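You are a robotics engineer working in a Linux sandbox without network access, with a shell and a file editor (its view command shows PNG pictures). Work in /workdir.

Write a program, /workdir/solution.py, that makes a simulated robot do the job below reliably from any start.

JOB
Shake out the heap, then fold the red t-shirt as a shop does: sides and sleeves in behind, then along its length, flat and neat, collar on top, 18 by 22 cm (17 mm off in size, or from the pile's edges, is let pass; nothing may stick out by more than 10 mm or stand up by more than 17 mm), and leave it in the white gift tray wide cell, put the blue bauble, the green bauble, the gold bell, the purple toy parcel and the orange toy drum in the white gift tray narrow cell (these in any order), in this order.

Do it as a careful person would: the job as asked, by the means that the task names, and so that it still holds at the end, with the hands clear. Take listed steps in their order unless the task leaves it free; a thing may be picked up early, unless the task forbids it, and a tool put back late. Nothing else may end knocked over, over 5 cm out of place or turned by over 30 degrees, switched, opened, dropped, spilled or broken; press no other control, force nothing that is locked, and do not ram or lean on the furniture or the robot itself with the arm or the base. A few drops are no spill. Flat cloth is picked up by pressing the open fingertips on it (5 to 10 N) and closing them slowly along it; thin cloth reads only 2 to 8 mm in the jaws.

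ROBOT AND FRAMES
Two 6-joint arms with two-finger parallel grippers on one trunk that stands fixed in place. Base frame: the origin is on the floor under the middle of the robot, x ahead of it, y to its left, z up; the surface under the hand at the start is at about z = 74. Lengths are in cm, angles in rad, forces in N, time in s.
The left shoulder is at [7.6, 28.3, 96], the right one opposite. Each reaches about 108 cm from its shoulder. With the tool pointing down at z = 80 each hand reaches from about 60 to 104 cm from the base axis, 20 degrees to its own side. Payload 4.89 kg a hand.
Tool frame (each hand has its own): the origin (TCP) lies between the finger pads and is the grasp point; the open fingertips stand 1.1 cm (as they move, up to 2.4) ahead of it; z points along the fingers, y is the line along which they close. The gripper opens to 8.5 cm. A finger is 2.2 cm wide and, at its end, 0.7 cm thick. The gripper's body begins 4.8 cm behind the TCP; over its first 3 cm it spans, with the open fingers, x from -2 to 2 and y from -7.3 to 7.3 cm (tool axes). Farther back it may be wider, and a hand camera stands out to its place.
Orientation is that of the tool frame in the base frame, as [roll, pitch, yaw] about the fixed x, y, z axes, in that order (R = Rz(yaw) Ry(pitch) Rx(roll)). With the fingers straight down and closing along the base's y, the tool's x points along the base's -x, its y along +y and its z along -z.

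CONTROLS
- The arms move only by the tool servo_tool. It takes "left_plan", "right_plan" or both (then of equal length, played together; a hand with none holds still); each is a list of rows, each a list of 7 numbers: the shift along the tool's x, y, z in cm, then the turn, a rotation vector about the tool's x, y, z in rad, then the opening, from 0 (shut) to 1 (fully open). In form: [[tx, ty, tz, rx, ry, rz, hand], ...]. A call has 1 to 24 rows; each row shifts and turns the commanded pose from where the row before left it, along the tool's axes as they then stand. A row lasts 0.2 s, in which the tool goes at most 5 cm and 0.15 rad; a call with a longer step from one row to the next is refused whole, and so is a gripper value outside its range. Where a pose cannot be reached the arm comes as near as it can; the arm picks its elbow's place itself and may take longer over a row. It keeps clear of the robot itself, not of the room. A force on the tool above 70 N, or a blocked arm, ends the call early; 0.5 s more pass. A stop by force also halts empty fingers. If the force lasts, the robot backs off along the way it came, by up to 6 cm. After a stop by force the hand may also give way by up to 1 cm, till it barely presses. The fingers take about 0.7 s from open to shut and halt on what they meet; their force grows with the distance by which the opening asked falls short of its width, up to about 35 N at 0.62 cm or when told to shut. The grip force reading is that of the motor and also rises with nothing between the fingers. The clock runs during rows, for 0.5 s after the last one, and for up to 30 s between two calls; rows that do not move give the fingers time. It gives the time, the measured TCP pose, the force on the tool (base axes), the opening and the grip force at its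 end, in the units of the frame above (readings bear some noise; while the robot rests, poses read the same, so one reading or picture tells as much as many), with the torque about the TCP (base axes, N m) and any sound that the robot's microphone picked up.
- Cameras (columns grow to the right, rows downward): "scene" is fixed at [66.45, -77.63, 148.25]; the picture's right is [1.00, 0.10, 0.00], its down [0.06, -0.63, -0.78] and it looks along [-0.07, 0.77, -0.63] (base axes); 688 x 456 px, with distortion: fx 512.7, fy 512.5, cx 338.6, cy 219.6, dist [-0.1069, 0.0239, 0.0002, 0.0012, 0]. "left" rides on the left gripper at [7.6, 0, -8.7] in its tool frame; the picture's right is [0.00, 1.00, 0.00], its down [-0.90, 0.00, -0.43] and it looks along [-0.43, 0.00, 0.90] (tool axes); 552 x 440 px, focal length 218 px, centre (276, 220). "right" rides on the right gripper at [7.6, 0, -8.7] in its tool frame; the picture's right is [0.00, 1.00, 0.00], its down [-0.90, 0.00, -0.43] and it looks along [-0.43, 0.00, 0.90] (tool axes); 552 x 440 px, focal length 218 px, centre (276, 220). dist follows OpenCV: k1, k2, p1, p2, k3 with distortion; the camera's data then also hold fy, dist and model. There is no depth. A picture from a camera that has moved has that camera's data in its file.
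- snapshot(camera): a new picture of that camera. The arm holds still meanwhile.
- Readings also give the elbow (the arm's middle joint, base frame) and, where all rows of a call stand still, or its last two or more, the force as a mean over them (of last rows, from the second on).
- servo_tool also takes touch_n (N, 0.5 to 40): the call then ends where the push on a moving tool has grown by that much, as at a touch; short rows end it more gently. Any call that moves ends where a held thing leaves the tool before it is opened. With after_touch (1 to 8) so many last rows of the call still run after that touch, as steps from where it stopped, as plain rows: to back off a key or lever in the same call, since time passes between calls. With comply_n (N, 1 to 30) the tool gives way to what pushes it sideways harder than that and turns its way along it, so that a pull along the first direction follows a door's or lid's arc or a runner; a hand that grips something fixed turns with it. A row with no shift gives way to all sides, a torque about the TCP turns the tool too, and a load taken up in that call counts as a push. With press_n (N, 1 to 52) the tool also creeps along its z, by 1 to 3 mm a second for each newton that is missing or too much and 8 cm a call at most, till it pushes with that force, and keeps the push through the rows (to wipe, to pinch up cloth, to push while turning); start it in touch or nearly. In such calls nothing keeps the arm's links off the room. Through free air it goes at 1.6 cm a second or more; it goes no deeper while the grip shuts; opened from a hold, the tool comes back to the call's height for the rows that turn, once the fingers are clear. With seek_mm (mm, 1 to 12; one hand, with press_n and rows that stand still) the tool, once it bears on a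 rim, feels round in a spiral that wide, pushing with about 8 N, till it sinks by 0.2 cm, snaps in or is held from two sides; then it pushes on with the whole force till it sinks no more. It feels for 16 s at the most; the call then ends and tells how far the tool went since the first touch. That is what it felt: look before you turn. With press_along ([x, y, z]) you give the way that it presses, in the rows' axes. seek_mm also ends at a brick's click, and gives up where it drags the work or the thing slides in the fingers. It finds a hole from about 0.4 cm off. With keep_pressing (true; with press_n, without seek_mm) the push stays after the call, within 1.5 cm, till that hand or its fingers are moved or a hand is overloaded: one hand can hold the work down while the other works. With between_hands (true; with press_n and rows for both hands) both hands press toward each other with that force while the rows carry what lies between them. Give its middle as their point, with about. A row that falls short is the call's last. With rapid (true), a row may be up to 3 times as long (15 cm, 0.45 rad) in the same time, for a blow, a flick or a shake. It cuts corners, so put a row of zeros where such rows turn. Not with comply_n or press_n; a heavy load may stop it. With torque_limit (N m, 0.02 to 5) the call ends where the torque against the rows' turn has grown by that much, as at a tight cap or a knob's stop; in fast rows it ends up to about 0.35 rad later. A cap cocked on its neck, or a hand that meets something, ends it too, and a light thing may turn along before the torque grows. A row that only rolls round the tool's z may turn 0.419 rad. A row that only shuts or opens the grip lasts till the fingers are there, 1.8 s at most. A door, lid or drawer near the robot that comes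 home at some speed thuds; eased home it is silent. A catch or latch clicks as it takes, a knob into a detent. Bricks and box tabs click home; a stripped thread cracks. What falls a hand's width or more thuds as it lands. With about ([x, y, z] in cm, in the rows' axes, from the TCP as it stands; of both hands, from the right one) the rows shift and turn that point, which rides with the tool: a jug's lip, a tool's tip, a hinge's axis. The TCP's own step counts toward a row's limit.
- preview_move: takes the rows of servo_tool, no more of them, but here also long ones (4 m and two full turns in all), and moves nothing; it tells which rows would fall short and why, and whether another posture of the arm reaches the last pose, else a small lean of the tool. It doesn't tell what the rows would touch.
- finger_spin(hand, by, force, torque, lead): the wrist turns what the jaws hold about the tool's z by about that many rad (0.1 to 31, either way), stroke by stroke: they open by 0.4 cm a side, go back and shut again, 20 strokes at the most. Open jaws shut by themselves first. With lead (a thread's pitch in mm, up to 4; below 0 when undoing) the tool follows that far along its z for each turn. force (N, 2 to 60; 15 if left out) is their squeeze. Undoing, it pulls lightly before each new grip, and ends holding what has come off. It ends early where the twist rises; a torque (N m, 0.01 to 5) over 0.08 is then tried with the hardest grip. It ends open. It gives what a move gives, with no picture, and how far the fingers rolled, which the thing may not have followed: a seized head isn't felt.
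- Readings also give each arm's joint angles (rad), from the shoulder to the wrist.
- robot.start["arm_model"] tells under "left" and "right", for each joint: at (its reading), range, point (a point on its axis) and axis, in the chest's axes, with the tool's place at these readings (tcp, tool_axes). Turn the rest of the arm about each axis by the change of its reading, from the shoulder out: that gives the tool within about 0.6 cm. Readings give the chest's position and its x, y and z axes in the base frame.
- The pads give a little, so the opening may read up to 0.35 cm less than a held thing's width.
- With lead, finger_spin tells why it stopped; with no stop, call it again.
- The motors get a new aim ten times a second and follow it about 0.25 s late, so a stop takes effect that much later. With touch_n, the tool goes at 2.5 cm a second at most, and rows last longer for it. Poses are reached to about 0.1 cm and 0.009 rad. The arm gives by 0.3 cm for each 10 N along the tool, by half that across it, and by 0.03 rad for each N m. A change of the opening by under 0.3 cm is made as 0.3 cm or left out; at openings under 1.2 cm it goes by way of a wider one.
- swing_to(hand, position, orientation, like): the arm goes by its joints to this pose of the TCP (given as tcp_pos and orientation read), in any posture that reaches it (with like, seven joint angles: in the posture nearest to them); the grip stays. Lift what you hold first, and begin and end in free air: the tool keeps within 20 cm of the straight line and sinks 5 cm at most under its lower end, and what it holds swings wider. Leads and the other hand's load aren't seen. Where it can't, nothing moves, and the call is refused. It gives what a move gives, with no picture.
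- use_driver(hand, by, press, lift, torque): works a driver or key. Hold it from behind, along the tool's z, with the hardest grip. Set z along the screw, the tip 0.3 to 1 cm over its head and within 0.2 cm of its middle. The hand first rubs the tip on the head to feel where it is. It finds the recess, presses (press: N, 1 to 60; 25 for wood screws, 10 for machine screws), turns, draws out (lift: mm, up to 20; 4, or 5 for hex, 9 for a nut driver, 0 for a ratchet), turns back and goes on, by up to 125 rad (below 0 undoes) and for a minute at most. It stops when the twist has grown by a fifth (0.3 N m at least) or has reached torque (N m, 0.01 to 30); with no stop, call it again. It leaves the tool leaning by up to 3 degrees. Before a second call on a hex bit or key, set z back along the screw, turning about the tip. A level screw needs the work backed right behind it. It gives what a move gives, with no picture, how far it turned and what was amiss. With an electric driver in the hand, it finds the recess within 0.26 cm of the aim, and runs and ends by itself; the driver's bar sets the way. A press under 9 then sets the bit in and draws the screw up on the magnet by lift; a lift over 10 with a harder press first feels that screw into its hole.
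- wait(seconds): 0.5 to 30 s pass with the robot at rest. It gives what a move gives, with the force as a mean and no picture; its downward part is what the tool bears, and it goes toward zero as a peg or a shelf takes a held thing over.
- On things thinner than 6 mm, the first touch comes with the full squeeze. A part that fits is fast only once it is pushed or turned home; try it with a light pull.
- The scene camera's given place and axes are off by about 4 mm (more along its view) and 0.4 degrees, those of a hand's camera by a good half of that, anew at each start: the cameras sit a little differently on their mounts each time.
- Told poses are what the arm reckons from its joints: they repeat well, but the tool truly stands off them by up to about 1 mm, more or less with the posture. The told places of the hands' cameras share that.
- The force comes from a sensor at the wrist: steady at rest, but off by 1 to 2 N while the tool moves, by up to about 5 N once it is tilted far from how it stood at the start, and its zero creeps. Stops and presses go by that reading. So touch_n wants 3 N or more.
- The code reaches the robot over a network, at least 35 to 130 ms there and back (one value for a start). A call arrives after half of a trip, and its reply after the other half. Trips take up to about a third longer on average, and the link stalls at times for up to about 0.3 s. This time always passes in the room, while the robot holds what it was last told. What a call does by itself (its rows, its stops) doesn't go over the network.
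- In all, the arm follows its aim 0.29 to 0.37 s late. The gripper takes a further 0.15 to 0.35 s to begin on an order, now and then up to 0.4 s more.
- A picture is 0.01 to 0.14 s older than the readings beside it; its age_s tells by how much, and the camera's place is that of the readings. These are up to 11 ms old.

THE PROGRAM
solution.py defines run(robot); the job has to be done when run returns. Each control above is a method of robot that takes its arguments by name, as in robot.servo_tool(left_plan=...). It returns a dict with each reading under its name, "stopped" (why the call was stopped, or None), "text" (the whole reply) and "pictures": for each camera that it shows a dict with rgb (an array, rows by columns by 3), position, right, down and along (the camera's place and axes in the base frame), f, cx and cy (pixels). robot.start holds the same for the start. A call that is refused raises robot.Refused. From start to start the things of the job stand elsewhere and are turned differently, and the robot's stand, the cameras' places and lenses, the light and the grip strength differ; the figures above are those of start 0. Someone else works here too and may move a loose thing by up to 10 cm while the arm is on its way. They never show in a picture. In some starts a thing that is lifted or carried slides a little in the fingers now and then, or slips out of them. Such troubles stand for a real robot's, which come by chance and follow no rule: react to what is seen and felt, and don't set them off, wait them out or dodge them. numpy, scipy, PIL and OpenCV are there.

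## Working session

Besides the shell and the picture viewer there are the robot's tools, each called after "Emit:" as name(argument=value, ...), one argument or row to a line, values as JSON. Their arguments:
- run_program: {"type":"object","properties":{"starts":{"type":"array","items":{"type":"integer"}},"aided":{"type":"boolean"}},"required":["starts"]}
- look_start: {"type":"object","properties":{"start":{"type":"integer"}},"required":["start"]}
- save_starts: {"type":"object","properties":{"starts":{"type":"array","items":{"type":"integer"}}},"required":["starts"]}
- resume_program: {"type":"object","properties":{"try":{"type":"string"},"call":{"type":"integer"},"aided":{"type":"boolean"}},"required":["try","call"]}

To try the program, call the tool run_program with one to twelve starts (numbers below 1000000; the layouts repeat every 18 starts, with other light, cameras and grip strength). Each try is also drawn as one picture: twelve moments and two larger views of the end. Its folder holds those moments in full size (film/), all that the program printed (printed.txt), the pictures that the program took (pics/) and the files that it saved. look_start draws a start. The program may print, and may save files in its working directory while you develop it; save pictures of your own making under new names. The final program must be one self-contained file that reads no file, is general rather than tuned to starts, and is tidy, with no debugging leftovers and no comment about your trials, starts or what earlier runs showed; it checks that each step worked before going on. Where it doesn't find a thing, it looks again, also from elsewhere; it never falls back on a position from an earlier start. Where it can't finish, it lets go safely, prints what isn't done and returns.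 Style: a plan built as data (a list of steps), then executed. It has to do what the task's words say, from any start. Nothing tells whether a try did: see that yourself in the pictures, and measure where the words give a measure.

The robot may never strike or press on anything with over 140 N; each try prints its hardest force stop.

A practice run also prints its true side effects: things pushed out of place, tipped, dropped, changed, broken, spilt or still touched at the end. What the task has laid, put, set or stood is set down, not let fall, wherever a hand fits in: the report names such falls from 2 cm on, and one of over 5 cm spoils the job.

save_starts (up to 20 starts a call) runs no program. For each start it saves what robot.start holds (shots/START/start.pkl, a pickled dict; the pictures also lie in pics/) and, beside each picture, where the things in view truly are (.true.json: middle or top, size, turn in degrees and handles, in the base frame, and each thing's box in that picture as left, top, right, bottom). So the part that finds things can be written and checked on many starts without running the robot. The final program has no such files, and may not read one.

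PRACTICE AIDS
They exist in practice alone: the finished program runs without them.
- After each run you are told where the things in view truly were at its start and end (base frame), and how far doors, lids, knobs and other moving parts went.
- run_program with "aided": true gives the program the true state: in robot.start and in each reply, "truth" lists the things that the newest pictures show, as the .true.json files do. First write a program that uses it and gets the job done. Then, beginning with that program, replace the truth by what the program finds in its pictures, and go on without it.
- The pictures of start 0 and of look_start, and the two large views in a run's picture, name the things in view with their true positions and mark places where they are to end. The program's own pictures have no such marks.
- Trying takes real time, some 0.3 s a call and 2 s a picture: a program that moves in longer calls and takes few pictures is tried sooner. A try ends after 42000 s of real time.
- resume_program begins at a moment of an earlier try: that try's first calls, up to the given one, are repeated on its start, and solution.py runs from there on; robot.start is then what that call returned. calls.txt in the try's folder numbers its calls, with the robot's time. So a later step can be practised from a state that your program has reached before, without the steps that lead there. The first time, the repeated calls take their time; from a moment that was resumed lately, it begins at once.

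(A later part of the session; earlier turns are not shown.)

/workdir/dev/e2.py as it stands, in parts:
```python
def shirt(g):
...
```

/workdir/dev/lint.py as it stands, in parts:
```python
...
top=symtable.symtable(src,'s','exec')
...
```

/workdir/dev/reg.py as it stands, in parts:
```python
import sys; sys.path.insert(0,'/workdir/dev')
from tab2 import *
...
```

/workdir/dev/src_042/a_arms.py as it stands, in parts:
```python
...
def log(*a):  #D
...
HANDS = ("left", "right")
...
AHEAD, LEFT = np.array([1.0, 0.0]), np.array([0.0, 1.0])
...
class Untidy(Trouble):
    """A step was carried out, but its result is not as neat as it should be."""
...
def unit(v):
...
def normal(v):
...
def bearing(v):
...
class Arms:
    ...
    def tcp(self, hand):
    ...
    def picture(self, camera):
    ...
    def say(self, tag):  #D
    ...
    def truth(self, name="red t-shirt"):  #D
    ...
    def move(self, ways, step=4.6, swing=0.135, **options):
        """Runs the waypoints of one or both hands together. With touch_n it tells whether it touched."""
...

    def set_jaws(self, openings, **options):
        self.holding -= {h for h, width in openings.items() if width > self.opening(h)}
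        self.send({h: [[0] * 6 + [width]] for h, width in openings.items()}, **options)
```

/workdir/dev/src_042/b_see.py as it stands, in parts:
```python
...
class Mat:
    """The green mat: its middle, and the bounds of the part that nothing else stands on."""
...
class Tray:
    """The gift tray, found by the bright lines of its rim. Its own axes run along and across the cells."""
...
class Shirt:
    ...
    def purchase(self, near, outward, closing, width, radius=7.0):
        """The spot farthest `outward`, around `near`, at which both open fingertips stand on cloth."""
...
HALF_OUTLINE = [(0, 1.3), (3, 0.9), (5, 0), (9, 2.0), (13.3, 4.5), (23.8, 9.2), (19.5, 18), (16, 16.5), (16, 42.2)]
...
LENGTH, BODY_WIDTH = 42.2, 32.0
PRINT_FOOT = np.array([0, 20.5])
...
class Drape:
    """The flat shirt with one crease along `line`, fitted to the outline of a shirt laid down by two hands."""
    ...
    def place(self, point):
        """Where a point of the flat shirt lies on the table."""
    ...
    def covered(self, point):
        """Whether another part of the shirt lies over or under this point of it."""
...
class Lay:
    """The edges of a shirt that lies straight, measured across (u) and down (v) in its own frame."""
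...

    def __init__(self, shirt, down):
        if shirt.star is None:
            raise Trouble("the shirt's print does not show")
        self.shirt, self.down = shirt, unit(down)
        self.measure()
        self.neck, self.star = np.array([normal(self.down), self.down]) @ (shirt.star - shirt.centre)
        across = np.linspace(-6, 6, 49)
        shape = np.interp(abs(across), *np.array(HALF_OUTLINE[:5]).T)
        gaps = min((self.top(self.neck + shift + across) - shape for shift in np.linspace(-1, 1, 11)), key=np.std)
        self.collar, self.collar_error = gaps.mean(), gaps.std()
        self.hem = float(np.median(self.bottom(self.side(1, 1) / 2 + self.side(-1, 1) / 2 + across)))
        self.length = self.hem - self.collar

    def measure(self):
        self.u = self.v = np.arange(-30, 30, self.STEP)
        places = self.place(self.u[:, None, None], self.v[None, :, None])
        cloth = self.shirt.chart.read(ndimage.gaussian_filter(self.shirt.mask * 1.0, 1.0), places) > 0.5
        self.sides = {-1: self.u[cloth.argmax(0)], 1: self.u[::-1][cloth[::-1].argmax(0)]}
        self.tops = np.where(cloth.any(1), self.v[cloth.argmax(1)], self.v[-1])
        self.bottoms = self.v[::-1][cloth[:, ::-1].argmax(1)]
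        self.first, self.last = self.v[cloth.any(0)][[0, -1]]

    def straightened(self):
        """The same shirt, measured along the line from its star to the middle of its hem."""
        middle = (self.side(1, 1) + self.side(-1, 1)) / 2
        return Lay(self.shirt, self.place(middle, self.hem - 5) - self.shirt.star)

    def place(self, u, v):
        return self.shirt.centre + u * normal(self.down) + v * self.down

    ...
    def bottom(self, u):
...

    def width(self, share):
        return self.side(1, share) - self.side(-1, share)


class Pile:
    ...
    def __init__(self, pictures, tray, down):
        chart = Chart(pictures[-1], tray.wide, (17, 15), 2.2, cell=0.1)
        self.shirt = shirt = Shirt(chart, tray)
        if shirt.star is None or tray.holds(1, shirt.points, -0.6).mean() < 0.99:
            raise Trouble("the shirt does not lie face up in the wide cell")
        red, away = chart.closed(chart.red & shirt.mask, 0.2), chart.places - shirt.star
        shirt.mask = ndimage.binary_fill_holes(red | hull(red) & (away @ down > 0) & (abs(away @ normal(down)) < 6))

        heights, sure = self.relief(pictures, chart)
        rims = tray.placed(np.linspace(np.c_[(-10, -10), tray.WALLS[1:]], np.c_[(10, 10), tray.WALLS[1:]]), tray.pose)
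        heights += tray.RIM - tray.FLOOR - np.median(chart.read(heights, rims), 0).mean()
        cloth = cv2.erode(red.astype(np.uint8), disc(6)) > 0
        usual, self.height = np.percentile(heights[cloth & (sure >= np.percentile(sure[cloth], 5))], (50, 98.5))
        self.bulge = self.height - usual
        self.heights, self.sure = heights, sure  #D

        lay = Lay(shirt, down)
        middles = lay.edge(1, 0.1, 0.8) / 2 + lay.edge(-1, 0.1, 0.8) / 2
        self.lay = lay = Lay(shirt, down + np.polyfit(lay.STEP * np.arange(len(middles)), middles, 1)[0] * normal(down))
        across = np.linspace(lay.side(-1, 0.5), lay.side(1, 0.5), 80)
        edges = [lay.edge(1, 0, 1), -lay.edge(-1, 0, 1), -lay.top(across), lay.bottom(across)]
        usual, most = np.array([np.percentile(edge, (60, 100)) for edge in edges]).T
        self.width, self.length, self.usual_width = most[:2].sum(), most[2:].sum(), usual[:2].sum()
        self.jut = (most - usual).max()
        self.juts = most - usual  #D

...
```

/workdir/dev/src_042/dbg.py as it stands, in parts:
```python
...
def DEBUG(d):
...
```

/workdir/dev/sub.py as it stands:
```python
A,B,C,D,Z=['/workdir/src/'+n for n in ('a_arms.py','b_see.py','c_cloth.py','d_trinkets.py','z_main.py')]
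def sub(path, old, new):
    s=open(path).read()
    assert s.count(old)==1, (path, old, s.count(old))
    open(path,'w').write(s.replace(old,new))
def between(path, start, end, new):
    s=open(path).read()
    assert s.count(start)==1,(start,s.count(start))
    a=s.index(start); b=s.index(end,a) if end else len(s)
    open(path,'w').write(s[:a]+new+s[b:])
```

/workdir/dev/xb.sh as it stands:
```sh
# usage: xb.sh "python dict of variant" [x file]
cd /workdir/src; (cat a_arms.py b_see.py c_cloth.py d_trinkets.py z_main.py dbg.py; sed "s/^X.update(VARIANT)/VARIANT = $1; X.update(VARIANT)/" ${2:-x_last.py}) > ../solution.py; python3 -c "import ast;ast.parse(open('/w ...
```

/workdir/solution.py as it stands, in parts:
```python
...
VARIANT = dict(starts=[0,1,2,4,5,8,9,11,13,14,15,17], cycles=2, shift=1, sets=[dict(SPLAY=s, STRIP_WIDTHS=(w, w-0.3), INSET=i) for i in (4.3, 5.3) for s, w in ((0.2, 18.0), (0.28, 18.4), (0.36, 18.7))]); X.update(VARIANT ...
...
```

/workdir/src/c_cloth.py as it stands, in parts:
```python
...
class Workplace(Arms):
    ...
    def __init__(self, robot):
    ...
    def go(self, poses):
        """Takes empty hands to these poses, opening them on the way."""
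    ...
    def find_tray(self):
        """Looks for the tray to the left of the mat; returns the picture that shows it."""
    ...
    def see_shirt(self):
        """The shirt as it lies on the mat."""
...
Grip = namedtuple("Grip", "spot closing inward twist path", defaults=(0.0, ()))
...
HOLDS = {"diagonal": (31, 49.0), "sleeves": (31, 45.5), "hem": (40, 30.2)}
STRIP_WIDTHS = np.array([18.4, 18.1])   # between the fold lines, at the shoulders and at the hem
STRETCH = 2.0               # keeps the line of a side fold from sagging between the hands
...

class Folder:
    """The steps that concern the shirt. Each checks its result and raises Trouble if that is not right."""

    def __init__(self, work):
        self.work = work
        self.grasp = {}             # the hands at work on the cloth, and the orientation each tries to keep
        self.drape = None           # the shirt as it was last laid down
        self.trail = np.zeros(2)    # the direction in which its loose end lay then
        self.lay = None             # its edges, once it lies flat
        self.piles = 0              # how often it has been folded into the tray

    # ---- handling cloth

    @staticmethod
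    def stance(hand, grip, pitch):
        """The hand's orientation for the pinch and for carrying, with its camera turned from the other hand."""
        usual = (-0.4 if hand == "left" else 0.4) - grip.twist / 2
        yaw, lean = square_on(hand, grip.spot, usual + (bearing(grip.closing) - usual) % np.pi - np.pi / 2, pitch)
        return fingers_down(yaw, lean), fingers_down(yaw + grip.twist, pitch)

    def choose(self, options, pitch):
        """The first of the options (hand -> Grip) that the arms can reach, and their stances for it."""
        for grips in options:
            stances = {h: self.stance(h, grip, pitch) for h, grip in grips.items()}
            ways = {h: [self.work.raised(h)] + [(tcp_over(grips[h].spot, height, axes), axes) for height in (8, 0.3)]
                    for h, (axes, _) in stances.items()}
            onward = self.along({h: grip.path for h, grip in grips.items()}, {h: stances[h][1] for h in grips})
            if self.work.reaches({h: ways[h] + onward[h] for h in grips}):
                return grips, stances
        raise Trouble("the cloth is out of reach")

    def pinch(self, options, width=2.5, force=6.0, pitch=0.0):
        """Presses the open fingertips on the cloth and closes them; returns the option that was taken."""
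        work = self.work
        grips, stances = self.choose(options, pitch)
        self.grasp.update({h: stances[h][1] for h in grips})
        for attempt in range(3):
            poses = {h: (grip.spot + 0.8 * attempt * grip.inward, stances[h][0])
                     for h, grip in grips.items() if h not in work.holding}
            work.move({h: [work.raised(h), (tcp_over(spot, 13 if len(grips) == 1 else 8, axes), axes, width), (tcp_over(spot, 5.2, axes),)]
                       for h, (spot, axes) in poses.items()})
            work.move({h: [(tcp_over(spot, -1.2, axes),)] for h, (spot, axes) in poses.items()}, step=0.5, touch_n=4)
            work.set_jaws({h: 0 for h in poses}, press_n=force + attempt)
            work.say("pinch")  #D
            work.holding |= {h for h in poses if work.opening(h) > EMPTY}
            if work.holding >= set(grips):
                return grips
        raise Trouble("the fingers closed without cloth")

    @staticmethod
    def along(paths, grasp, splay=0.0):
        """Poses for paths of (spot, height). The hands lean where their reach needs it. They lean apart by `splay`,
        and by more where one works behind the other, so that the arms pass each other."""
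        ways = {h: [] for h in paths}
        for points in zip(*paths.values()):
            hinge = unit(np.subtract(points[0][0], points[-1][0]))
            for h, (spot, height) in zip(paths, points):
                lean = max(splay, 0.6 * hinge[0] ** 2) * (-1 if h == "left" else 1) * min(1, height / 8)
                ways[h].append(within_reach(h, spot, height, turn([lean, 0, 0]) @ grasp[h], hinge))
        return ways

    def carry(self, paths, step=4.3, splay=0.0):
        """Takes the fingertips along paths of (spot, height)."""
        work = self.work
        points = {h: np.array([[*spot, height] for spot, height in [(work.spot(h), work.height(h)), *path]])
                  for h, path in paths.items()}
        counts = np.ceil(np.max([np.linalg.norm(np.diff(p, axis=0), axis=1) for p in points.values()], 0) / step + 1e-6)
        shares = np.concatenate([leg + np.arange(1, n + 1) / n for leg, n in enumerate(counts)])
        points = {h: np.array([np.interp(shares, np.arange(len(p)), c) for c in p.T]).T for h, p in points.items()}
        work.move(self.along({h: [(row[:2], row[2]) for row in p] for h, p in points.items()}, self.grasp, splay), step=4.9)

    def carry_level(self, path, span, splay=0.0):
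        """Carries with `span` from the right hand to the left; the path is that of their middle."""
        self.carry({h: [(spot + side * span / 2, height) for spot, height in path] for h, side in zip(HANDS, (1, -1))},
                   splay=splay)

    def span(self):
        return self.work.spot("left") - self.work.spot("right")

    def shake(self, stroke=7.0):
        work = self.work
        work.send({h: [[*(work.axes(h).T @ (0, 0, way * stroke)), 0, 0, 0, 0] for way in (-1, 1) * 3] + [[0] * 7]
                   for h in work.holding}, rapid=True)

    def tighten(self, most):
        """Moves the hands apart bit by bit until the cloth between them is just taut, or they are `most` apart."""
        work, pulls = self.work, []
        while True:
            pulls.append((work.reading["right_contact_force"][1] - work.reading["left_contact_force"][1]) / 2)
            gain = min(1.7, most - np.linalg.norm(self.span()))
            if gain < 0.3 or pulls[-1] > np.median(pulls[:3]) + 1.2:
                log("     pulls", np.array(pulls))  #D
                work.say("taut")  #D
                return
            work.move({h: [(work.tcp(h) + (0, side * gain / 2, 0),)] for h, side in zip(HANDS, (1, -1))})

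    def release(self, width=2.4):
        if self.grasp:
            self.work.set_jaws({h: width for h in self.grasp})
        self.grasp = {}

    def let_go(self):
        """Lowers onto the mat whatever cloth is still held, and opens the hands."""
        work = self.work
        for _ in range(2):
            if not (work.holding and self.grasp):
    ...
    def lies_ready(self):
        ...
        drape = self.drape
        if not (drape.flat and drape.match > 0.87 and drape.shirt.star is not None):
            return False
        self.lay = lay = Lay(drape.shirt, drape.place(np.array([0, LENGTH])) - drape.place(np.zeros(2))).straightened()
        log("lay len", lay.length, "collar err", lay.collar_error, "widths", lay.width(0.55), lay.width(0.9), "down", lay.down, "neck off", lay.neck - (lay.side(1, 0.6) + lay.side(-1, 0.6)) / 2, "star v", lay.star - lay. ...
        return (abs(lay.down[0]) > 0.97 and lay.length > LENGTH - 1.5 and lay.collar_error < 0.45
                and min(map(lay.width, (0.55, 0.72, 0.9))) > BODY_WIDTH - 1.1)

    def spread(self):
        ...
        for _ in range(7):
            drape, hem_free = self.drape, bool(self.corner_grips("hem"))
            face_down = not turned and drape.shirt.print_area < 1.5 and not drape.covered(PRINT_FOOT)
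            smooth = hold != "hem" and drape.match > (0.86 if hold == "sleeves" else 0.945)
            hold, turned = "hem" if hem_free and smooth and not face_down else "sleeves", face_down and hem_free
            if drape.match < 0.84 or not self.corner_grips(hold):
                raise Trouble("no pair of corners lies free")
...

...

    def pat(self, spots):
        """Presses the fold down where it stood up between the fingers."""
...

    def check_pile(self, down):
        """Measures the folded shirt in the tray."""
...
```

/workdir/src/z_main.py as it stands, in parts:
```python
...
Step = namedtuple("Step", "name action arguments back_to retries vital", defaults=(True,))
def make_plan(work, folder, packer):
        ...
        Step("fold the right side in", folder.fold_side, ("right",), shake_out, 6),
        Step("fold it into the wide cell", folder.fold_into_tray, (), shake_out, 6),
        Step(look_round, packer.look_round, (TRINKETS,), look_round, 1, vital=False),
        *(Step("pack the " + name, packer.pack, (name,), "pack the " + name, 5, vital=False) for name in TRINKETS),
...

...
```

View /workdir/pics/m.png

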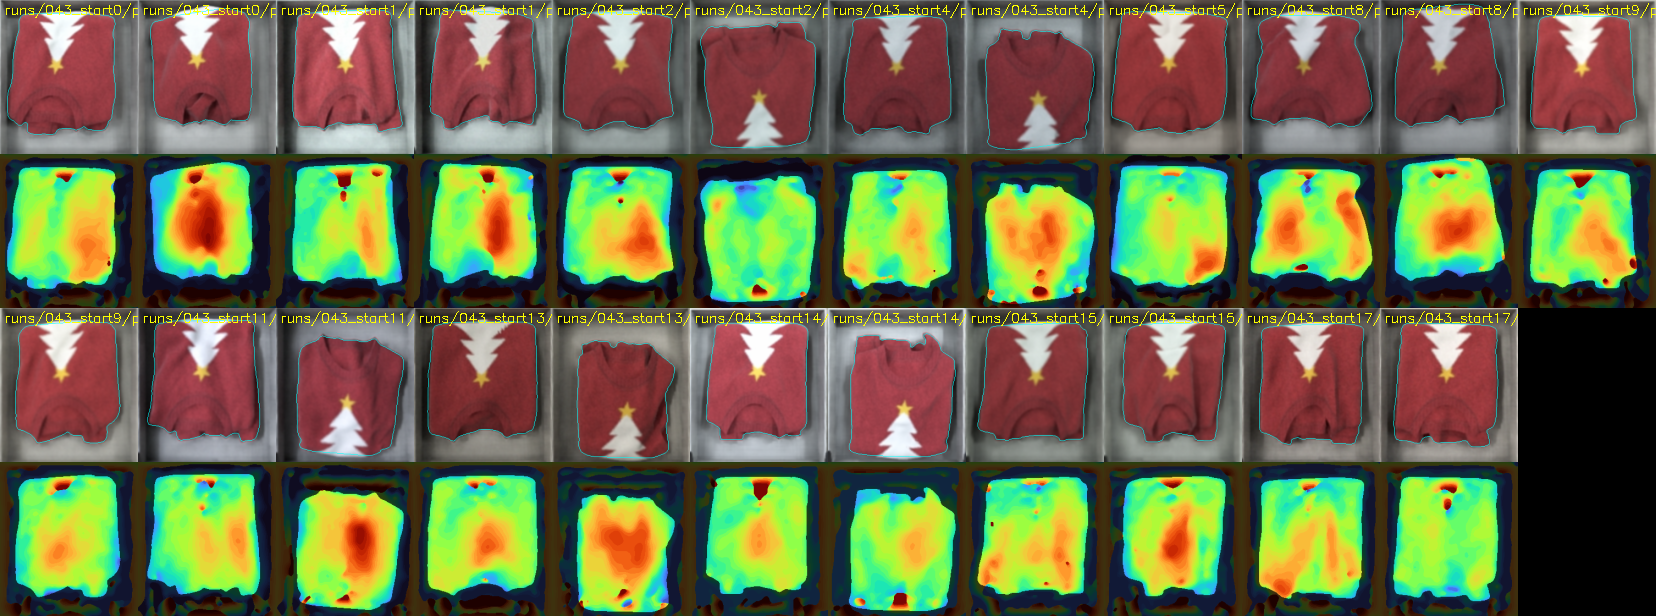

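```bash
cd /workdir && rm -rf dev/src_043 && cp -r src dev/src_043 && grep -n "^drape\|^mat\|^round" runs/043_start1/log.txt | head -8 | cut -c1-160; sed -n 36,50p runs/043_start1/calls.txt | cut -c1-110; for s in 0 1 2 4 5 8 9 11 13 14 15 17; do grep -h "^mat" runs/043_start$s/log.txt | tail -1; done; grep -h -A1 "^tray" runs/043_start{0,1,2}/log.txt | grep pinch | cut -c1-150; grep -h -B3 "lost t" runs/043_start{5,15,17,11}/log.txt | cut -c1-170 | grep -v TRUE
```

```text
1:mat 31.6 77.4 -60.8 -3.4 True
12:drape t=60 apart 44.41 trail -1 match 0.95 [3.72, -24.55, -13.18, 0.05, -0.83] flat False print 0.0 ['sleeves']
13:round sleeves 
19:drape t=93 apart 45.31 trail 1.0 match 0.97 [0.0, 9.42, -0.3, -0.0, 0.76] flat False print 0.0 ['hem', 'sleeves']
20:round sleeves turn
26:drape t=121 apart 45.26 trail -1.0 match 0.94 [6.21, 10.91, -2.47, -0.01, -2.32] flat False print 12.28 ['hem', 'sleeves']
27:round hem 
33:drape t=156 apart 30.0 trail 1.0 match 0.95 [3.1, -42.28, 1.97, 0.02, -0.77] flat True print 65.88 ['hem', 'sleeves']
36 66.2 s servo_tool
37 69.3 s servo_tool
38 75.0 s servo_tool
39 78.9 s servo_tool
40 81.1 s servo_tool
41 82.0 s servo_tool
42 82.9 s servo_tool
43 83.8 s servo_tool
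44 88.1 s servo_tool
45 89.4 s servo_tool
46 93.4 s servo_tool
47 93.4 s snapshot
48 93.5 s snapshot
49 94.5 s preview_move
50 98.4 s servo_tool
mat 31.6 76.0 -55.6 1.8 True
mat 31.6 77.4 -60.8 -3.4 True
mat 31.8 77.0 -55.4 1.4 True
mat 31.6 78.8 -60.8 -3.6 True
mat 26.8 70.4 -55.8 1.0 True
mat 31.2 69.8 -55.4 1.8 True
mat 31.8 78.6 -55.0 1.8 True
mat 26.6 70.8 -70.4 -13.0 True
mat 41.1 82.7 -70.7 -13.5 True
mat 36.6 78.2 -60.85 -3.65 True
mat 26.6 69.0 -70.4 -13.4 True
mat 42.1 82.7 -65.6 -8.6 True
   pinch t=151/2366 l[54.8, -13.4, 77.1] F[1, -1, 10] o=0.77 g=15 r[54.6, -22.7, 76.9] F[0, 1, 10] o=0.77 g=18
   pinch t=417/6215 l[55.6, -12.2, 77.0] F[3, -4, 11] o=0.72 g=22 r[55.8, -21.0, 76.8] F[1, 1, 8] o=0.51 g=35
   pinch t=218/3175 l[55.7, -19.9, 77.0] F[-2, -3, 12] o=0.76 g=18 r[55.2, -29.7, 77.0] F[-1, 2, 10] o=0.76 g=19
   pinch t=583/10069 l[55.9, -19.2, 77.0] F[1, -3, 12] o=0.82 g=20 r[56.0, -28.2, 77.0] F[1, 1, 9] o=0.76 g=16
   pinch t=188/2945 l[54.9, -13.4, 77.0] F[1, -2, 11] o=0.76 g=25 r[54.7, -23.3, 77.0] F[-1, 2, 10] o=0.76 g=22
   pinch t=492/8543 l[53.8, -14.0, 77.0] F[0, -1, 9] o=0.71 g=12 r[53.8, -21.4, 77.0] F[1, 0, 10] o=0.64 g=24
round hem 
   pinch t=594/10431 l[66.0, -12.9, 76.7] F[0, 0, 5] o=0.35 g=6 r[64.8, -41.9, 76.7] F[0, -1, 6] o=0.67 g=3
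   STOP stopped in row 4 (right hand): the held thing left the tool; the commanded pose is now the measured one
   lost t=596/10477 l[61.8, -14.1, 90.8] F[0, 0, 0] o=0.35 g=5 r[60.8, -40.7, 90.8] F[0, 0, 1] o=0.00 g=14
--
     pulls [-0.3, 0.1, 1.0]
   taut t=722/12369 l[39.0, -12.5, 120.1] F[0, -1, 0] o=0.20 g=24 r[38.9, -42.5, 120.2] F[0, 1, 0] o=0.12 g=24
   STOP stopped in row 22 (right hand): the held thing left the tool; the commanded pose is now the measured one
   lost t=726/12468 l[55.1, -9.3, 88.3] F[0, 1, 2] o=0.17 g=24 r[55.1, -39.4, 88.3] F[0, 0, 1] o=0.00 g=19
--
   STOP stopped in row 1 (left hand): the held thing left the tool; the commanded pose is now the measured one
     pulls [0.35, 0.85, 1.25, 0.3]
   taut t=118/1831 l[38.6, -19.0, 120.1] F[0, 0, 0] o=0.21 g=2 r[38.5, -64.6, 120.2] F[0, 0, 0] o=0.39 g=25
   lost t=123/1934 l[64.9, -18.4, 78.0] F[0, 0, 0] o=0.00 g=18 r[64.9, -63.7, 77.9] F[-1, 0, 0] o=0.39 g=25
--
drape t=124 apart 45.19 trail -1.0 match 0.92 [6.28, 12.83, -1.99, -0.06, -2.96] flat False print 3.52 ['hem', 'sleeves']
round hem 
   pinch t=138/1877 l[55.1, -21.8, 76.8] F[-1, 1, 6] o=0.51 g=2 r[54.6, -49.6, 76.7] F[0, 0, 5] o=0.24 g=4
   lost t=141/1934 l[67.0, -24.2, 119.8] F[0, -1, 1] o=0.00 g=16 r[68.0, -50.4, 120.2] F[0, 0, -1] o=0.24 g=3
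--
drape t=390 apart 46.8 trail -1 match 0.94 [2.23, -18.92, 15.98, -0.03, -0.66] flat False print 61.76 ['sleeves']
round sleeves 
   pinch t=400/6105 l[59.7, -22.9, 76.6] F[0, -1, 6] o=0.13 g=23 r[40.3, -45.9, 76.6] F[-1, 0, 6] o=0.28 g=22
   lost t=405/6232 l[52.9, -27.3, 120.4] F[0, 0, 0] o=0.04 g=22 r[52.6, -56.0, 120.2] F[0, 0, 0] o=0.28 g=23
```

```bash
cd /workdir && for s in 5 15 17 9 0; do echo "== $s"; grep -h "^   pinch\|^   taut\|^   lost" runs/043_start$s/log.txt | sed -E 's/ +(pinch|taut|lost) t=([0-9]+)[^o]*o=([0-9.-]+) g=([0-9-]+)[^o]*o=([0-9.-]+) g=([0-9-]+)/\1 \3\/\4,\5\/\6/; s/pinch/P/; s/taut/t/; s/8\.[0-9]+\/[0-9]+/-/' | head -44 | tr '\n' ' '; echo; done
```

```text
== 5
P -,0.35/6 P 0.41/7,0.35/5 t 0.41/7,0.35/5 P 0.29/24,0.29/6 t 0.29/23,0.29/6 P 0.41/24,0.43/24 t 0.41/24,0.43/24 P 0.41/7,0.35/5 t 0.41/7,0.32/3 P 0.41/9,0.49/6 t 0.41/8,0.43/6 P 0.32/24,0.32/10 t 0.32/23,0.29/10 P 0.41/8,0.32/24 P 0.41/7,0.43/7 P 0.64/15,0.72/20 P -,0.52/24 P -,0.35/24 P 0.32/8,0.35/24 t 0.32/8,0.35/24 P -,0.43/5 P 0.35/24,0.41/5 t 0.35/24,0.41/5 P -,0.32/24 P 0.43/8,0.32/24 t 0.41/7,0.35/24 P 0.29/24,0.64/4 t 0.23/24,0.55/2 P 0.35/6,0.67/3 lost 0.35/5,0.00/14 P -,0.41/6 P 0.41/9,0.35/6 t 0.41/8,0.41/7 P 0.41/3,0.41/3 t 0.41/3,0.41/2 P 0.00/19,0.00/14 P 0.43/5,0.17/24 t 0.20/24,0.12/24 lost 0.17/24,0.00/19 
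== 15
P -,0.33/7 P 0.60/9,0.33/6 t 0.48/25,0.36/8 P 0.33/25,0.33/21 t 0.27/25,0.27/21 P 0.63/4,0.39/25 t 0.21/2,0.39/25 lost 0.00/18,0.39/25 P -,0.60/8 P 0.51/25,0.39/24 t 0.48/25,0.39/25 P 0.27/25,0.48/25 t 0.27/24,0.48/24 P 0.57/3,0.63/5 t 0.33/25,0.60/4 P 0.36/7,0.48/4 t 0.33/7,0.45/3 P 0.39/9,0.39/6 P 0.36/8,0.36/24 P 0.81/16,0.81/20 P -,0.45/26 P 0.33/10,0.45/24 t 0.27/9,0.45/26 P -,0.36/24 P 0.45/25,0.33/25 t 0.39/25,0.33/25 P -,0.36/25 P 0.39/4,0.36/24 t 0.36/3,0.36/25 P -,0.39/7 P 0.45/7,0.36/5 t 0.45/8,0.39/6 P 0.48/24,0.39/25 t 0.48/24,0.39/25 P 0.48/3,0.45/9 t 0.24/24,0.39/8 P 0.45/7,0.36/5 P 0.21/25,0.33/25 P 0.75/17,0.72/17 
== 17
P -,0.45/20 P 0.36/6,0.45/20 t 0.36/5,0.45/20 P 0.33/20,0.45/20 t 0.33/20,0.39/20 P 0.39/20,0.48/20 t 0.36/20,0.48/19 P 0.51/2,0.24/4 lost 0.00/16,0.24/3 P -,0.33/20 P 0.36/20,0.33/20 t 0.36/20,0.33/19 P -,0.36/20 P 0.36/20,0.36/19 t 0.36/19,0.36/20 P 0.57/4,0.60/6 t 0.36/20,0.48/20 P 0.27/20,0.48/4 t 0.27/20,0.45/4 P 0.36/6,0.36/20 P 0.36/20,0.36/20 P 0.75/16,0.75/17 P -,0.33/6 P 0.72/8,0.33/6 t 0.45/20,0.33/6 P 0.63/2,0.45/4 t 0.33/20,0.39/3 P 0.21/20,0.36/19 t 0.21/19,0.33/20 P 0.36/20,0.33/20 t 0.36/20,0.33/20 P 0.45/3,0.33/20 t 0.39/3,0.27/20 P 0.45/13,0.36/20 P 0.39/20,0.36/20 P 0.75/14,0.87/20 
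== 9
P -,0.23/31 P 0.40/8,0.23/30 t 0.40/8,0.23/30 P 0.29/31,0.33/31 t 0.29/31,0.33/31 P 0.44/30,0.56/24 t 0.44/30,0.56/24 P 0.36/31,0.48/6 t 0.33/31,0.44/5 P 0.48/8,0.40/9 P 0.40/7,0.44/7 P 0.68/21,0.68/16 P -,0.40/31 P 0.36/6,0.36/31 t 0.36/6,0.36/31 P -,0.40/31 P 0.33/5,0.40/30 t 0.33/4,0.40/31 P -,0.36/10 P 0.36/31,0.36/9 t 0.36/31,0.36/10 P 0.29/31,0.36/30 t 0.29/31,0.36/31 P 0.33/31,0.29/30 t 0.33/31,0.29/31 P 0.29/31,0.36/4 t 0.29/30,0.20/31 P 0.29/9,0.44/9 P 0.44/8,0.36/31 P 0.68/22,0.68/26 
== 0
P -,0.40/35 P 0.35/34,0.40/35 t 0.35/35,0.40/35 P 0.29/12,0.24/35 t 0.29/12,0.24/35 P 0.35/35,0.32/35 P 0.32/35,0.40/12 P 0.77/15,0.77/18 P -,0.19/11 P 0.45/35,0.19/11 t 0.45/35,0.19/11 P 0.29/35,0.32/35 t 0.24/34,0.29/35 P 0.29/34,0.32/34 t 0.29/35,0.32/35 P 0.29/34,0.35/5 t 0.29/34,0.35/5 P 0.29/4,0.40/13 P 0.29/7,0.29/7 P 0.72/22,0.51/35 
```

```bash
cd /workdir && for r in 008 018 026 027 041; do f=$(ls -d runs/${r}_* | head -1); echo "== $r $(grep -h 'press_n' $f/solution.py | head -2 | cut -c1-170)"; cat runs/${r}_*/log.txt runs/${r}_*/printed.txt 2>/dev/null | grep "pinch" | grep -o "o=0\.[1-9][0-9] g=[0-9]*" | awk -F'g=' '{if($2<13)a++; else b++} END{print "low",a,"full",b}'; done
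```

```text
== 008     g.play(rows, press_n=force)
        g.play({h: [[0] * 6 + [0]] for h in spots}, press_n=6)
low  full 
== 018             arms.set_jaws({h: 0 for h in poses}, press_n=force + attempt)
low 158 full 141
== 026             work.set_jaws({h: 0 for h in poses}, press_n=force + attempt)
low 106 full 102
== 027             work.set_jaws({h: 0 for h in poses}, press_n=force + attempt)
low 77 full 116
== 041             work.set_jaws({h: 0 for h in poses}, press_n=force + attempt)
low 85 full 81
```

```bash
cd /workdir && python3 dev/mont.py 5 0.9 runs/043_start0/dbg_02.png runs/043_start1/dbg_04.png runs/043_start2/dbg_03.png runs/043_start8/dbg_06.png runs/043_start13/dbg_04.png runs/043_start2/dbg_10.png runs/043_start4/dbg_11.png runs/043_start8/dbg_15.png runs/043_start11/dbg_14.png runs/043_start17/dbg_13.png
```

```text
(no output)
```

View /workdir/pics/m.png

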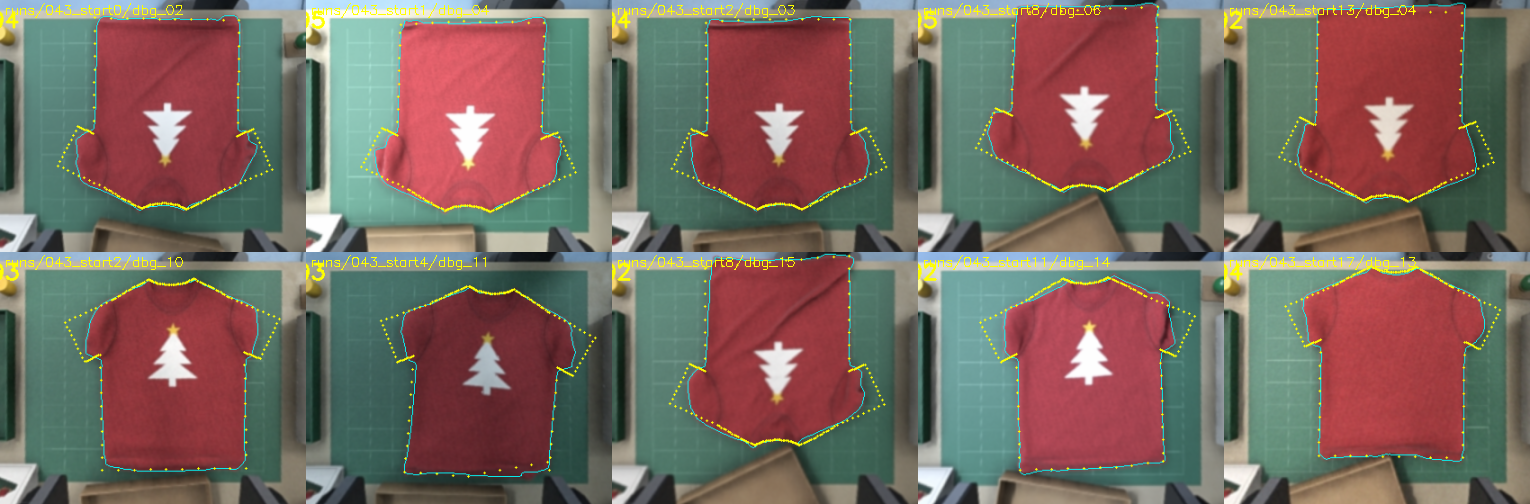

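```bash
cd /workdir && cat > /tmp/e.py <<'E'
import sys; sys.path.insert(0,'/workdir/dev')
from sub import *
between(B,'''    def __init__(self, shirt, down):
        if shirt.star is None:''','    def measure(self):','''    def __init__(self, shirt, down):
        self.shirt, self.down = shirt, unit(down)
        self.measure()
        across = np.linspace(-6, 6, 49)
        shape = np.interp(abs(across), *np.array(HALF_OUTLINE[:5]).T)
        self.neck = min(np.arange(-6, 6, self.STEP), key=lambda u: np.std(self.top(u + across) - shape))
        gaps = self.top(self.neck + across) - shape
        self.collar, self.collar_error = gaps.mean(), gaps.std()
        self.hem = float(np.median(self.bottom(self.middle(1) + across)))
        self.length = self.hem - self.collar

''')
between(B,'    def straightened(self):','    def place(self, u, v):','''    def straightened(self, start, end):
        """The same shirt, measured along its middle line between two shares of the length."""
        middles = (self.edge(1, start, end) + self.edge(-1, start, end)) / 2
        slope = np.polyfit(self.STEP * np.arange(len(middles)), middles, 1)[0]
        return Lay(self.shirt, self.down + slope * normal(self.down))

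''')
sub(B,'''    def width(self, share):
        return self.side(1, share) - self.side(-1, share)
''','''    def middle(self, share):
        return (self.side(1, share) + self.side(-1, share)) / 2

    def width(self, share):
        return self.side(1, share) - self.side(-1, share)
''')
between(B,'''        lay = Lay(shirt, down)
''','        across = np.linspace(lay.side(-1, 0.5)','''        self.lay = lay = Lay(shirt, down).straightened(0.1, 0.8)
''')
sub(A,'''    def set_jaws(self, openings, **options):''','''    def set_jaws(self, openings, rows=1, **options):''')
sub(A,'[[0] * 6 + [width]] for','[[0] * 6 + [width]] * rows for')
sub(C,'{h: 0 for h in poses}, press_n','{h: 0 for h in poses}, rows=PINCH_ROWS, press_n')
sub(C,'''whether the shirt lies flat, straight and face up.'''.replace('whether','Whether'),'Whether the shirt lies flat, straight and face down.')
sub(C,'drape.match > 0.87 and drape.shirt.star is not None','drape.match > 0.87 and drape.shirt.print_area < 15')
sub(C,'drape.place(np.zeros(2))).straightened()','drape.place(np.zeros(2))).straightened(0.5, 0.9)')
sub(C,''', "star v", lay.star - lay.collar)  #D
        return''',''')  #D
        return''')
between(C,'''            face_down = not turned''','''            if drape.match < 0.84''','''            face_up = not turned and drape.shirt.print_area > 1.5 and not drape.covered(PRINT_FOOT)
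            smooth = hold != "hem" and drape.match > (0.86 if hold == "sleeves" else 0.945)
            hold, turned = "hem" if hem_free and smooth and not face_up else "sleeves", face_up and hem_free
''')
between(C,'STRIP_WIDTHS = np.array','\n\nclass Folder','''WIDTH = 18.0                # of the folded shirt
PINCH_ROWS = 4
SIDE_SHORT, HEM_SHORT, END_IN, END_JAW, END_FORCE = 2.4, 1.8, 3.2, 4.0, 8.0
# Laying the pile down, as (from the cell's middle toward the collar, height): its fold touches down, the rest trails.
TRAY_PATH = [(-9, 25), (-12, 22.2), (-11.5, 20.5), (-8, 17.8), (0, 11.5), (6, 5.5), (7.6, 2.5)]
''')
between(C,'''    @staticmethod
    def fold_options''','    def pat(self, spots):','''    @staticmethod
    def flap_grip(spot, goal, inward, top):
        """The grip that carries the cloth at `spot` in an arch over to `goal`, where other cloth lies `top` high."""
        far = np.linalg.norm(goal - spot)
        arch = [(0.1, 2.0), (0.45, 1.0 + 0.3 * far), (0.6, 1.5 + 0.3 * far), (0.9, top + 1.0 + 0.08 * far), (1, top)]
        return Grip(spot, unit(goal - spot), inward, path=[(spot + share * (goal - spot), height) for share, height in arch])

    def fold_over(self, options, **pinching):
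        """Carries a flap over with both hands, and strokes its pinched edge flat while letting go."""
        work = self.work
        grips = self.pinch(options, **pinching)
        self.carry({h: [(spot + grip.spot - work.spot(h), height) for spot, height in grip.path] for h, grip in grips.items()}, step=3.0)
        work.say("over")  #D
        self.release(3.5)
        work.move({h: [(work.tcp(h) + (*(2.5 * grip.closing), 0.5),), (work.tcp(h) + (*(3.5 * grip.closing), 3),)]
                   for h, grip in grips.items()}, step=1.5)

    def fold_side(self, name):
        """Folds one side and its sleeve over onto the shirt's back."""
        work, lay, first = self.work, self.lay, name == "left"
        side = np.sign(normal(lay.down)[1]) * (1 if first else -1)
        out = side * normal(lay.down)
        sleeve = lay.shirt.purchase(lay.place(lay.neck + side * 20, lay.collar + 12.5), out, out, 2.5, radius=4.0)
        hem = lay.side(side, 1) - 2.2 * side
        grips = []
        for spot, share in ((sleeve, 0.25), (lay.place(hem, lay.bottom(hem) - 2.8), 1)):
            edge = (lay.middle(1) if share == 1 else lay.neck) + side * WIDTH / 2 if first else lay.side(-side, share) + side * WIDTH
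            beyond = (spot - lay.place(edge, 0)) @ out
            grips.append(self.flap_grip(spot, spot - (2 * beyond - SIDE_SHORT) * out, -out, 2.0))
        grips.sort(key=lambda grip: grip.spot[0])
        self.fold_over([dict(zip(HANDS, grips)), dict(zip(HANDS, grips[::-1]))])
        self.lay = lay = Lay(work.see_shirt(), lay.down)
        edge, widths = lay.edge(side, 0.09, 0.96), [lay.width(share) for share in (0.1, 0.3, 0.5, 0.7, 0.9)]
        crooked = np.ptp(edge - np.polyval(np.polyfit(range(len(edge)), edge, 1), range(len(edge))))
        off_centre = abs(side * (lay.side(side, 0.3) - lay.neck) - WIDTH / 2)
        log("fold t=%.0f" % work.reading["clock"], name, "edge range", np.ptp(edge), crooked, "widths", *widths, "neck to edge", side * (lay.side(side, 0.3) - lay.neck), "len", lay.length, lay.collar_error)  #D
        DEBUG(lay)  #D
        if crooked > 1.8 or off_centre > 1.7 or abs(lay.length - LENGTH) > 2.2:
            raise Untidy("the fold is not straight")
        if not first and np.abs(np.subtract(widths, WIDTH)).max() > 1.7:
            raise Untidy(f"the strip is {min(widths):.1f} to {max(widths):.1f} cm wide")

    def pair(self, v):
        """Two spots side by side across the strip, for the left and the right hand."""
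        lay = self.lay
        middle, left = lay.middle((v - lay.first) / (lay.last - lay.first)), np.sign(normal(lay.down)[1])
        return {h: lay.place(middle + side * left * 5.2, v) for h, side in zip(HANDS, (1, -1))}

    def fold_hem(self):
        """Folds the hem up onto the shoulders."""
        work, lay = self.work, self.lay
        spots, goals = self.pair(lay.hem - 2.6), self.pair(lay.collar + 2.6 + HEM_SHORT)
        self.fold_over([{h: self.flap_grip(spots[h], goals[h], -lay.down, 3.0) for h in HANDS}], width=3.0, force=8.0, pitch=0.4)
        self.lay = lay = Lay(work.see_shirt(), lay.down)
        log("hem t=%.0f" % work.reading["clock"], lay.last - lay.first, *[lay.width(share) for share in (0.1, 0.3, 0.5, 0.7, 0.9)])  #D
        DEBUG(lay)  #D

    def turn_into_tray(self):
        """Picks the pile up by its open end, through all layers, and lays it in the wide cell the other side up."""
        work, lay = self.work, self.lay
        work.find_tray()
        way = np.sign(lay.down[0])
        twist = bearing(work.tray.along) - bearing(way * lay.down)
        self.pinch([{h: Grip(spot, lay.down, lay.down, twist) for h, spot in self.pair(lay.first + END_IN).items()}],
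                   width=END_JAW, force=END_FORCE, pitch=0.4)
        apart, middle = np.linalg.norm(self.span()), work.spot("right") + self.span() / 2
        self.carry_level([(middle + 2 * lay.down, 8), (middle + 14 * lay.down, 20), (middle + 17 * lay.down, 31),
                          (work.tray.wide - 9 * way * work.tray.along, 31)], apart * normal(work.tray.along))
        work.say("hung"); work.truth()  #D
        try:
            moved = Tray(work.picture("left"), work.tray.centre)
            log("tray again", moved.pose, moved.score, moved.shown)  #D
            if np.linalg.norm(moved.wide - work.tray.wide) > 1.2:
                work.tray = moved
        except Trouble:
            print("The cloth hides the tray; going by the look just before.")
        onward, across = way * work.tray.along, normal(work.tray.along)
        self.carry_level([(work.tray.wide + x * onward, height) for x, height in TRAY_PATH], apart * across)
        work.say("laid")  #D
        self.release(3.5)
        work.move({h: [(work.tcp(h) + (*(1.5 * onward), 1.0),), (work.tcp(h) + (*(2.5 * onward), 4),)] for h in HANDS}, step=1.5)
        self.trail = onward
        self.check_pile(-onward)

''')
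sub(Z,'''        Step("fold it into the wide cell", folder.fold_into_tray, (), shake_out, 6),
''','''        Step("fold the hem up", folder.fold_hem, (), shake_out, 6),
        Step("turn it over into the wide cell", folder.turn_into_tray, (), shake_out, 6),
''')
E
python3 /tmp/e.py
cat > src/x_top.py <<'E'
DEV_CLOCK, DEV_PASS = (0, 0), True
X = dict(mat=(31.6, 77.4, -60.8, -3.4), start="spread", trail=1, down=None, stop=7)
X.update(VARIANT)
globals().update({k: v for k, v in X.items() if k.isupper()})
def DEVPLAN(plan, work, folder, packer):
    m = work.mat = Mat.__new__(Mat)
    m.near, m.far, m.right, m.left = X["mat"]
    m.centre = np.array([m.near + 24, (m.left + m.right) / 2])
    if X["start"] == "spread":
        line = (work.spot("left") + work.spot("right")) / 2 - 1.5 * X["trail"] * AHEAD
        folder.drape = Drape(work.see_shirt(), line, X["trail"] * AHEAD)
        log("resumed", folder.drape.match)
    else:
        folder.lay = Lay(work.see_shirt(), X["down"] * AHEAD).straightened(0.5, 0.9)
    first = [i for i, s in enumerate(plan) if X["start"] in s.name][0]
    return plan[first:X["stop"]]
E
bash dev/xb.sh "dict()" x_top.py && python3 dev/lint.py | grep -v "unused local"
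```

```text
UNDEFINED self in top
UNDEFINED u in top
unused globals []
unused attrs ['pat', 'rnd', 'sure']
unknown attrs []
long lines 21
```

Emit:
resume_program(
  try="043_start1",
  call=45,
  aided=true,
)

```text
start 1: the program ran to its end; ended at 150 s after 29 calls; force stops 0; side effects: none; picture: runs/044_start1/film.png
truly, at the start (base frame, cm): white gift tray wide cell top [56.0, 18.6, 74.4], turned -90.0 degrees; red t-shirt middle [49.0, -25.9, 77.6], its own corners (two of the hem, then the upper outer ends) [[55.2, -25.4, 74.1], [49.9, -25.9, 74.1], [45.3, -16.2, 74.1], [53.4, -32.7, 74.1]], the middle of its top edge [42.4, -24.4, 75.0], 18% lying open; blue bauble middle [35.7, 10.2, 76.5], turned -87.0 degrees; white gift tray narrow cell top [56.0, 3.6, 74.4], turned -90.0 degrees; green bauble middle [36.0, 4.2, 76.5], turned -87.0 degrees; gold bell middle [35.3, 16.1, 75.9], turned -87.0 degrees; purple toy parcel middle [34.9, 22.1, 75.8], turned -81.0 degrees; orange toy drum middle [34.6, 28.1, 75.7], turned -87.0 degrees; white gift tray middle [56.0, 15.5, 76.0], turned -90.0 degrees; trimmings card middle [35.3, 16.1, 74.4], turned -87.0 degrees; checked tea towel middle [89.7, 7.1, 76.9], its own corners [[81.0, 17.6, 76.1], [88.7, 16.5, 74.1], [95.7, -3.4, 74.2], [83.9, 12.1, 80.3]], 16% lying open
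truly, at the end (base frame, cm): white gift tray wide cell top [56.0, 18.6, 74.4], turned -90.0 degrees; red t-shirt middle [54.3, -30.9, 74.7], its own corners (two of the hem, then the upper outer ends) [[76.9, -22.4, 76.8], [77.1, -43.2, 74.2], [45.2, -45.4, 74.1], [45.1, -24.6, 76.1]], the middle of its top edge [34.4, -29.3, 74.2], 73% lying open; blue bauble middle [35.7, 10.2, 76.5], turned -87.0 degrees; white gift tray narrow cell top [56.0, 3.6, 74.4], turned -90.0 degrees; green bauble middle [36.0, 4.2, 76.5], turned -87.0 degrees; gold bell middle [35.3, 16.1, 75.9], turned -87.0 degrees; purple toy parcel middle [34.9, 22.1, 75.8], turned -81.0 degrees; orange toy drum middle [34.6, 28.1, 75.7], turned -87.0 degrees; white gift tray middle [56.0, 15.5, 76.0], turned -90.0 degrees; shirt carton middle [86.3, -42.1, 76.5], turned -88.0 degrees; trimmings card middle [35.3, 16.1, 74.4], turned -87.0 degrees; checked tea towel middle [89.7, 7.1, 76.9], its own corners [[81.0, 17.6, 76.1], [88.7, 16.5, 74.1], [95.7, -3.4, 74.2], [83.9, 12.1, 80.3]], 16% lying open
Could not fold the right side in: the cloth is out of reach.
Not done: fold the right side in, fold the hem up, turn it over into the wide cell.
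```

```bash
cd /workdir && cut -c1-260 runs/044_start1/log.txt; cat runs/044_start1/calls.txt | tail -30 | tr '\n' ';'; ls runs/044_start1 runs/044_start1/pics; python3 dev/mont.py 2 1.8 runs/044_start1/dbg_0*.png
```

```text
     TRUE [[72.9, -14.2, 74.3], [72.5, -46.1, 75.1], [39.5, -55.7, 74.6], [39.7, -7.0, 74.4]] neck [48.6, -31.1, 74.2] top 76.3 open 0.77 corners [[40.0, -56.5, 74.7], [72.5, -46.1, 75.1], [72.9, -14.2, 74.3], [40.0, -6.1, 74.8]] c [51.8, -30.9, 74.6]
resumed 0.97
round hem 
   pinch t=108/1214 l[70.7, -16.0, 76.7] F[0, 0, 6] o=0.49 g=3 r[70.3, -45.0, 76.7] F[1, 2, 5] o=0.36 g=21
     pulls [0.55, 0.7, 1.1]
   taut t=117/1440 l[43.7, -16.9, 120.2] F[0, -1, 0] o=0.43 g=4 r[43.7, -47.1, 120.2] F[0, 1, 0] o=0.36 g=21
   laid t=123/1569 l[72.3, -13.9, 77.7] F[0, -1, 2] o=0.40 g=2 r[72.2, -44.1, 77.8] F[0, 1, 0] o=0.33 g=20
     TRUE [[75.9, -12.3, 74.2], [76.7, -44.1, 74.2], [44.7, -45.5, 74.1], [44.7, -12.4, 74.1]] neck [34.1, -29.5, 74.2] top 77.2 open 0.93 corners [[40.5, -48.4, 74.8], [76.7, -44.1, 74.2], [75.9, -12.3, 74.2], [40.0, -10.3, 75.0]] c [53.9, -28.9, 74.5]
drape t=128 apart 29.99 trail -1.0 match 0.94 [3.15, -43.38, 0.13, 0.02, -1.56] flat True print 0.0 ['hem', 'sleeves']
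lay len 42.79 collar err 0.07 widths 32.1 32.35 down [1.0, 0.04] neck off 0.35
   pinch t=138/1668 l[44.2, -11.2, 77.0] F[1, 0, 7] o=0.36 g=21 r[73.3, -14.5, 76.7] F[-1, 0, 6] o=0.43 g=21
   over t=142/1800 l[44.7, -26.4, 78.1] F[-1, 0, 1] o=0.36 g=21 r[73.2, -22.5, 78.0] F[0, 0, 0] o=0.40 g=21
     TRUE [[76.9, -22.4, 76.8], [77.1, -43.2, 74.2], [45.2, -45.4, 74.1], [45.1, -24.6, 76.1]] neck [34.4, -29.3, 74.2] top 77.7 open 0.73 corners [[41.1, -48.3, 74.8], [77.1, -43.2, 74.2], [76.7, -19.5, 75.2], [34.6, -21.6, 74.8]] c [54.3, -30.9, 74.7]
fold t=148 left edge range 0.8 0.54 widths 27.95 27.9 25.4 25.3 25.4 neck to edge 9.2 len 43.17 0.09
   PREVIEW left hand would fall short: row 2, 3, 4 (row 2: the arm would meet the other arm; short by 11.6 cm and 0.087 rad; another posture of the arm reaches the last pose)
   PREVIEW left hand would fall short: row 2, 3, 4 (row 2: joint 3 at its end (1 is at the shoulder); short by 2.0 cm and 0.035 rad; another posture of the arm reaches the last pose)
TROUBLE t=148 fold the right side in the cloth is out of reach
END t=150 ['fold the right side in', 'fold the hem up', 'turn it over into the wide cell']
45 89.4 s servo_tool;46 93.4 s servo_tool;47 93.5 s snapshot;48 93.5 s snapshot;49 95.3 s preview_move;50 98.8 s servo_tool;51 101.8 s servo_tool;52 108.1 s servo_tool;53 112.3 s servo_tool;54 114.4 s servo_tool;55 116.2 s servo_tool;56 117.1 s servo_tool;57 122.7 s servo_tool;58 124.2 s servo_tool;59 127.8 s servo_tool;60 127.9 s snapshot;61 128.0 s snapshot;62 129.7 s preview_move;63 132.6 s servo_tool;64 135.5 s servo_tool;65 138.2 s servo_tool;66 141.8 s servo_tool;67 143.3 s servo_tool;68 144.7 s servo_tool;69 148.0 s servo_tool;70 148.1 s snapshot;71 148.2 s snapshot;72 148.4 s preview_move;73 148.5 s preview_move;74 150.2 s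 servo_tool;runs/044_start1:
calls.txt
dbg_01.png
dbg_02.png
film
film.png
log.txt
pics
printed.txt
solution.py

runs/044_start1/pics:
062_right.json
062_right.png
063_scene.json
063_scene.png
079_right.json
079_right.png
080_scene.json
080_scene.png
091_right.json
091_right.png
092_scene.json
092_scene.png
```

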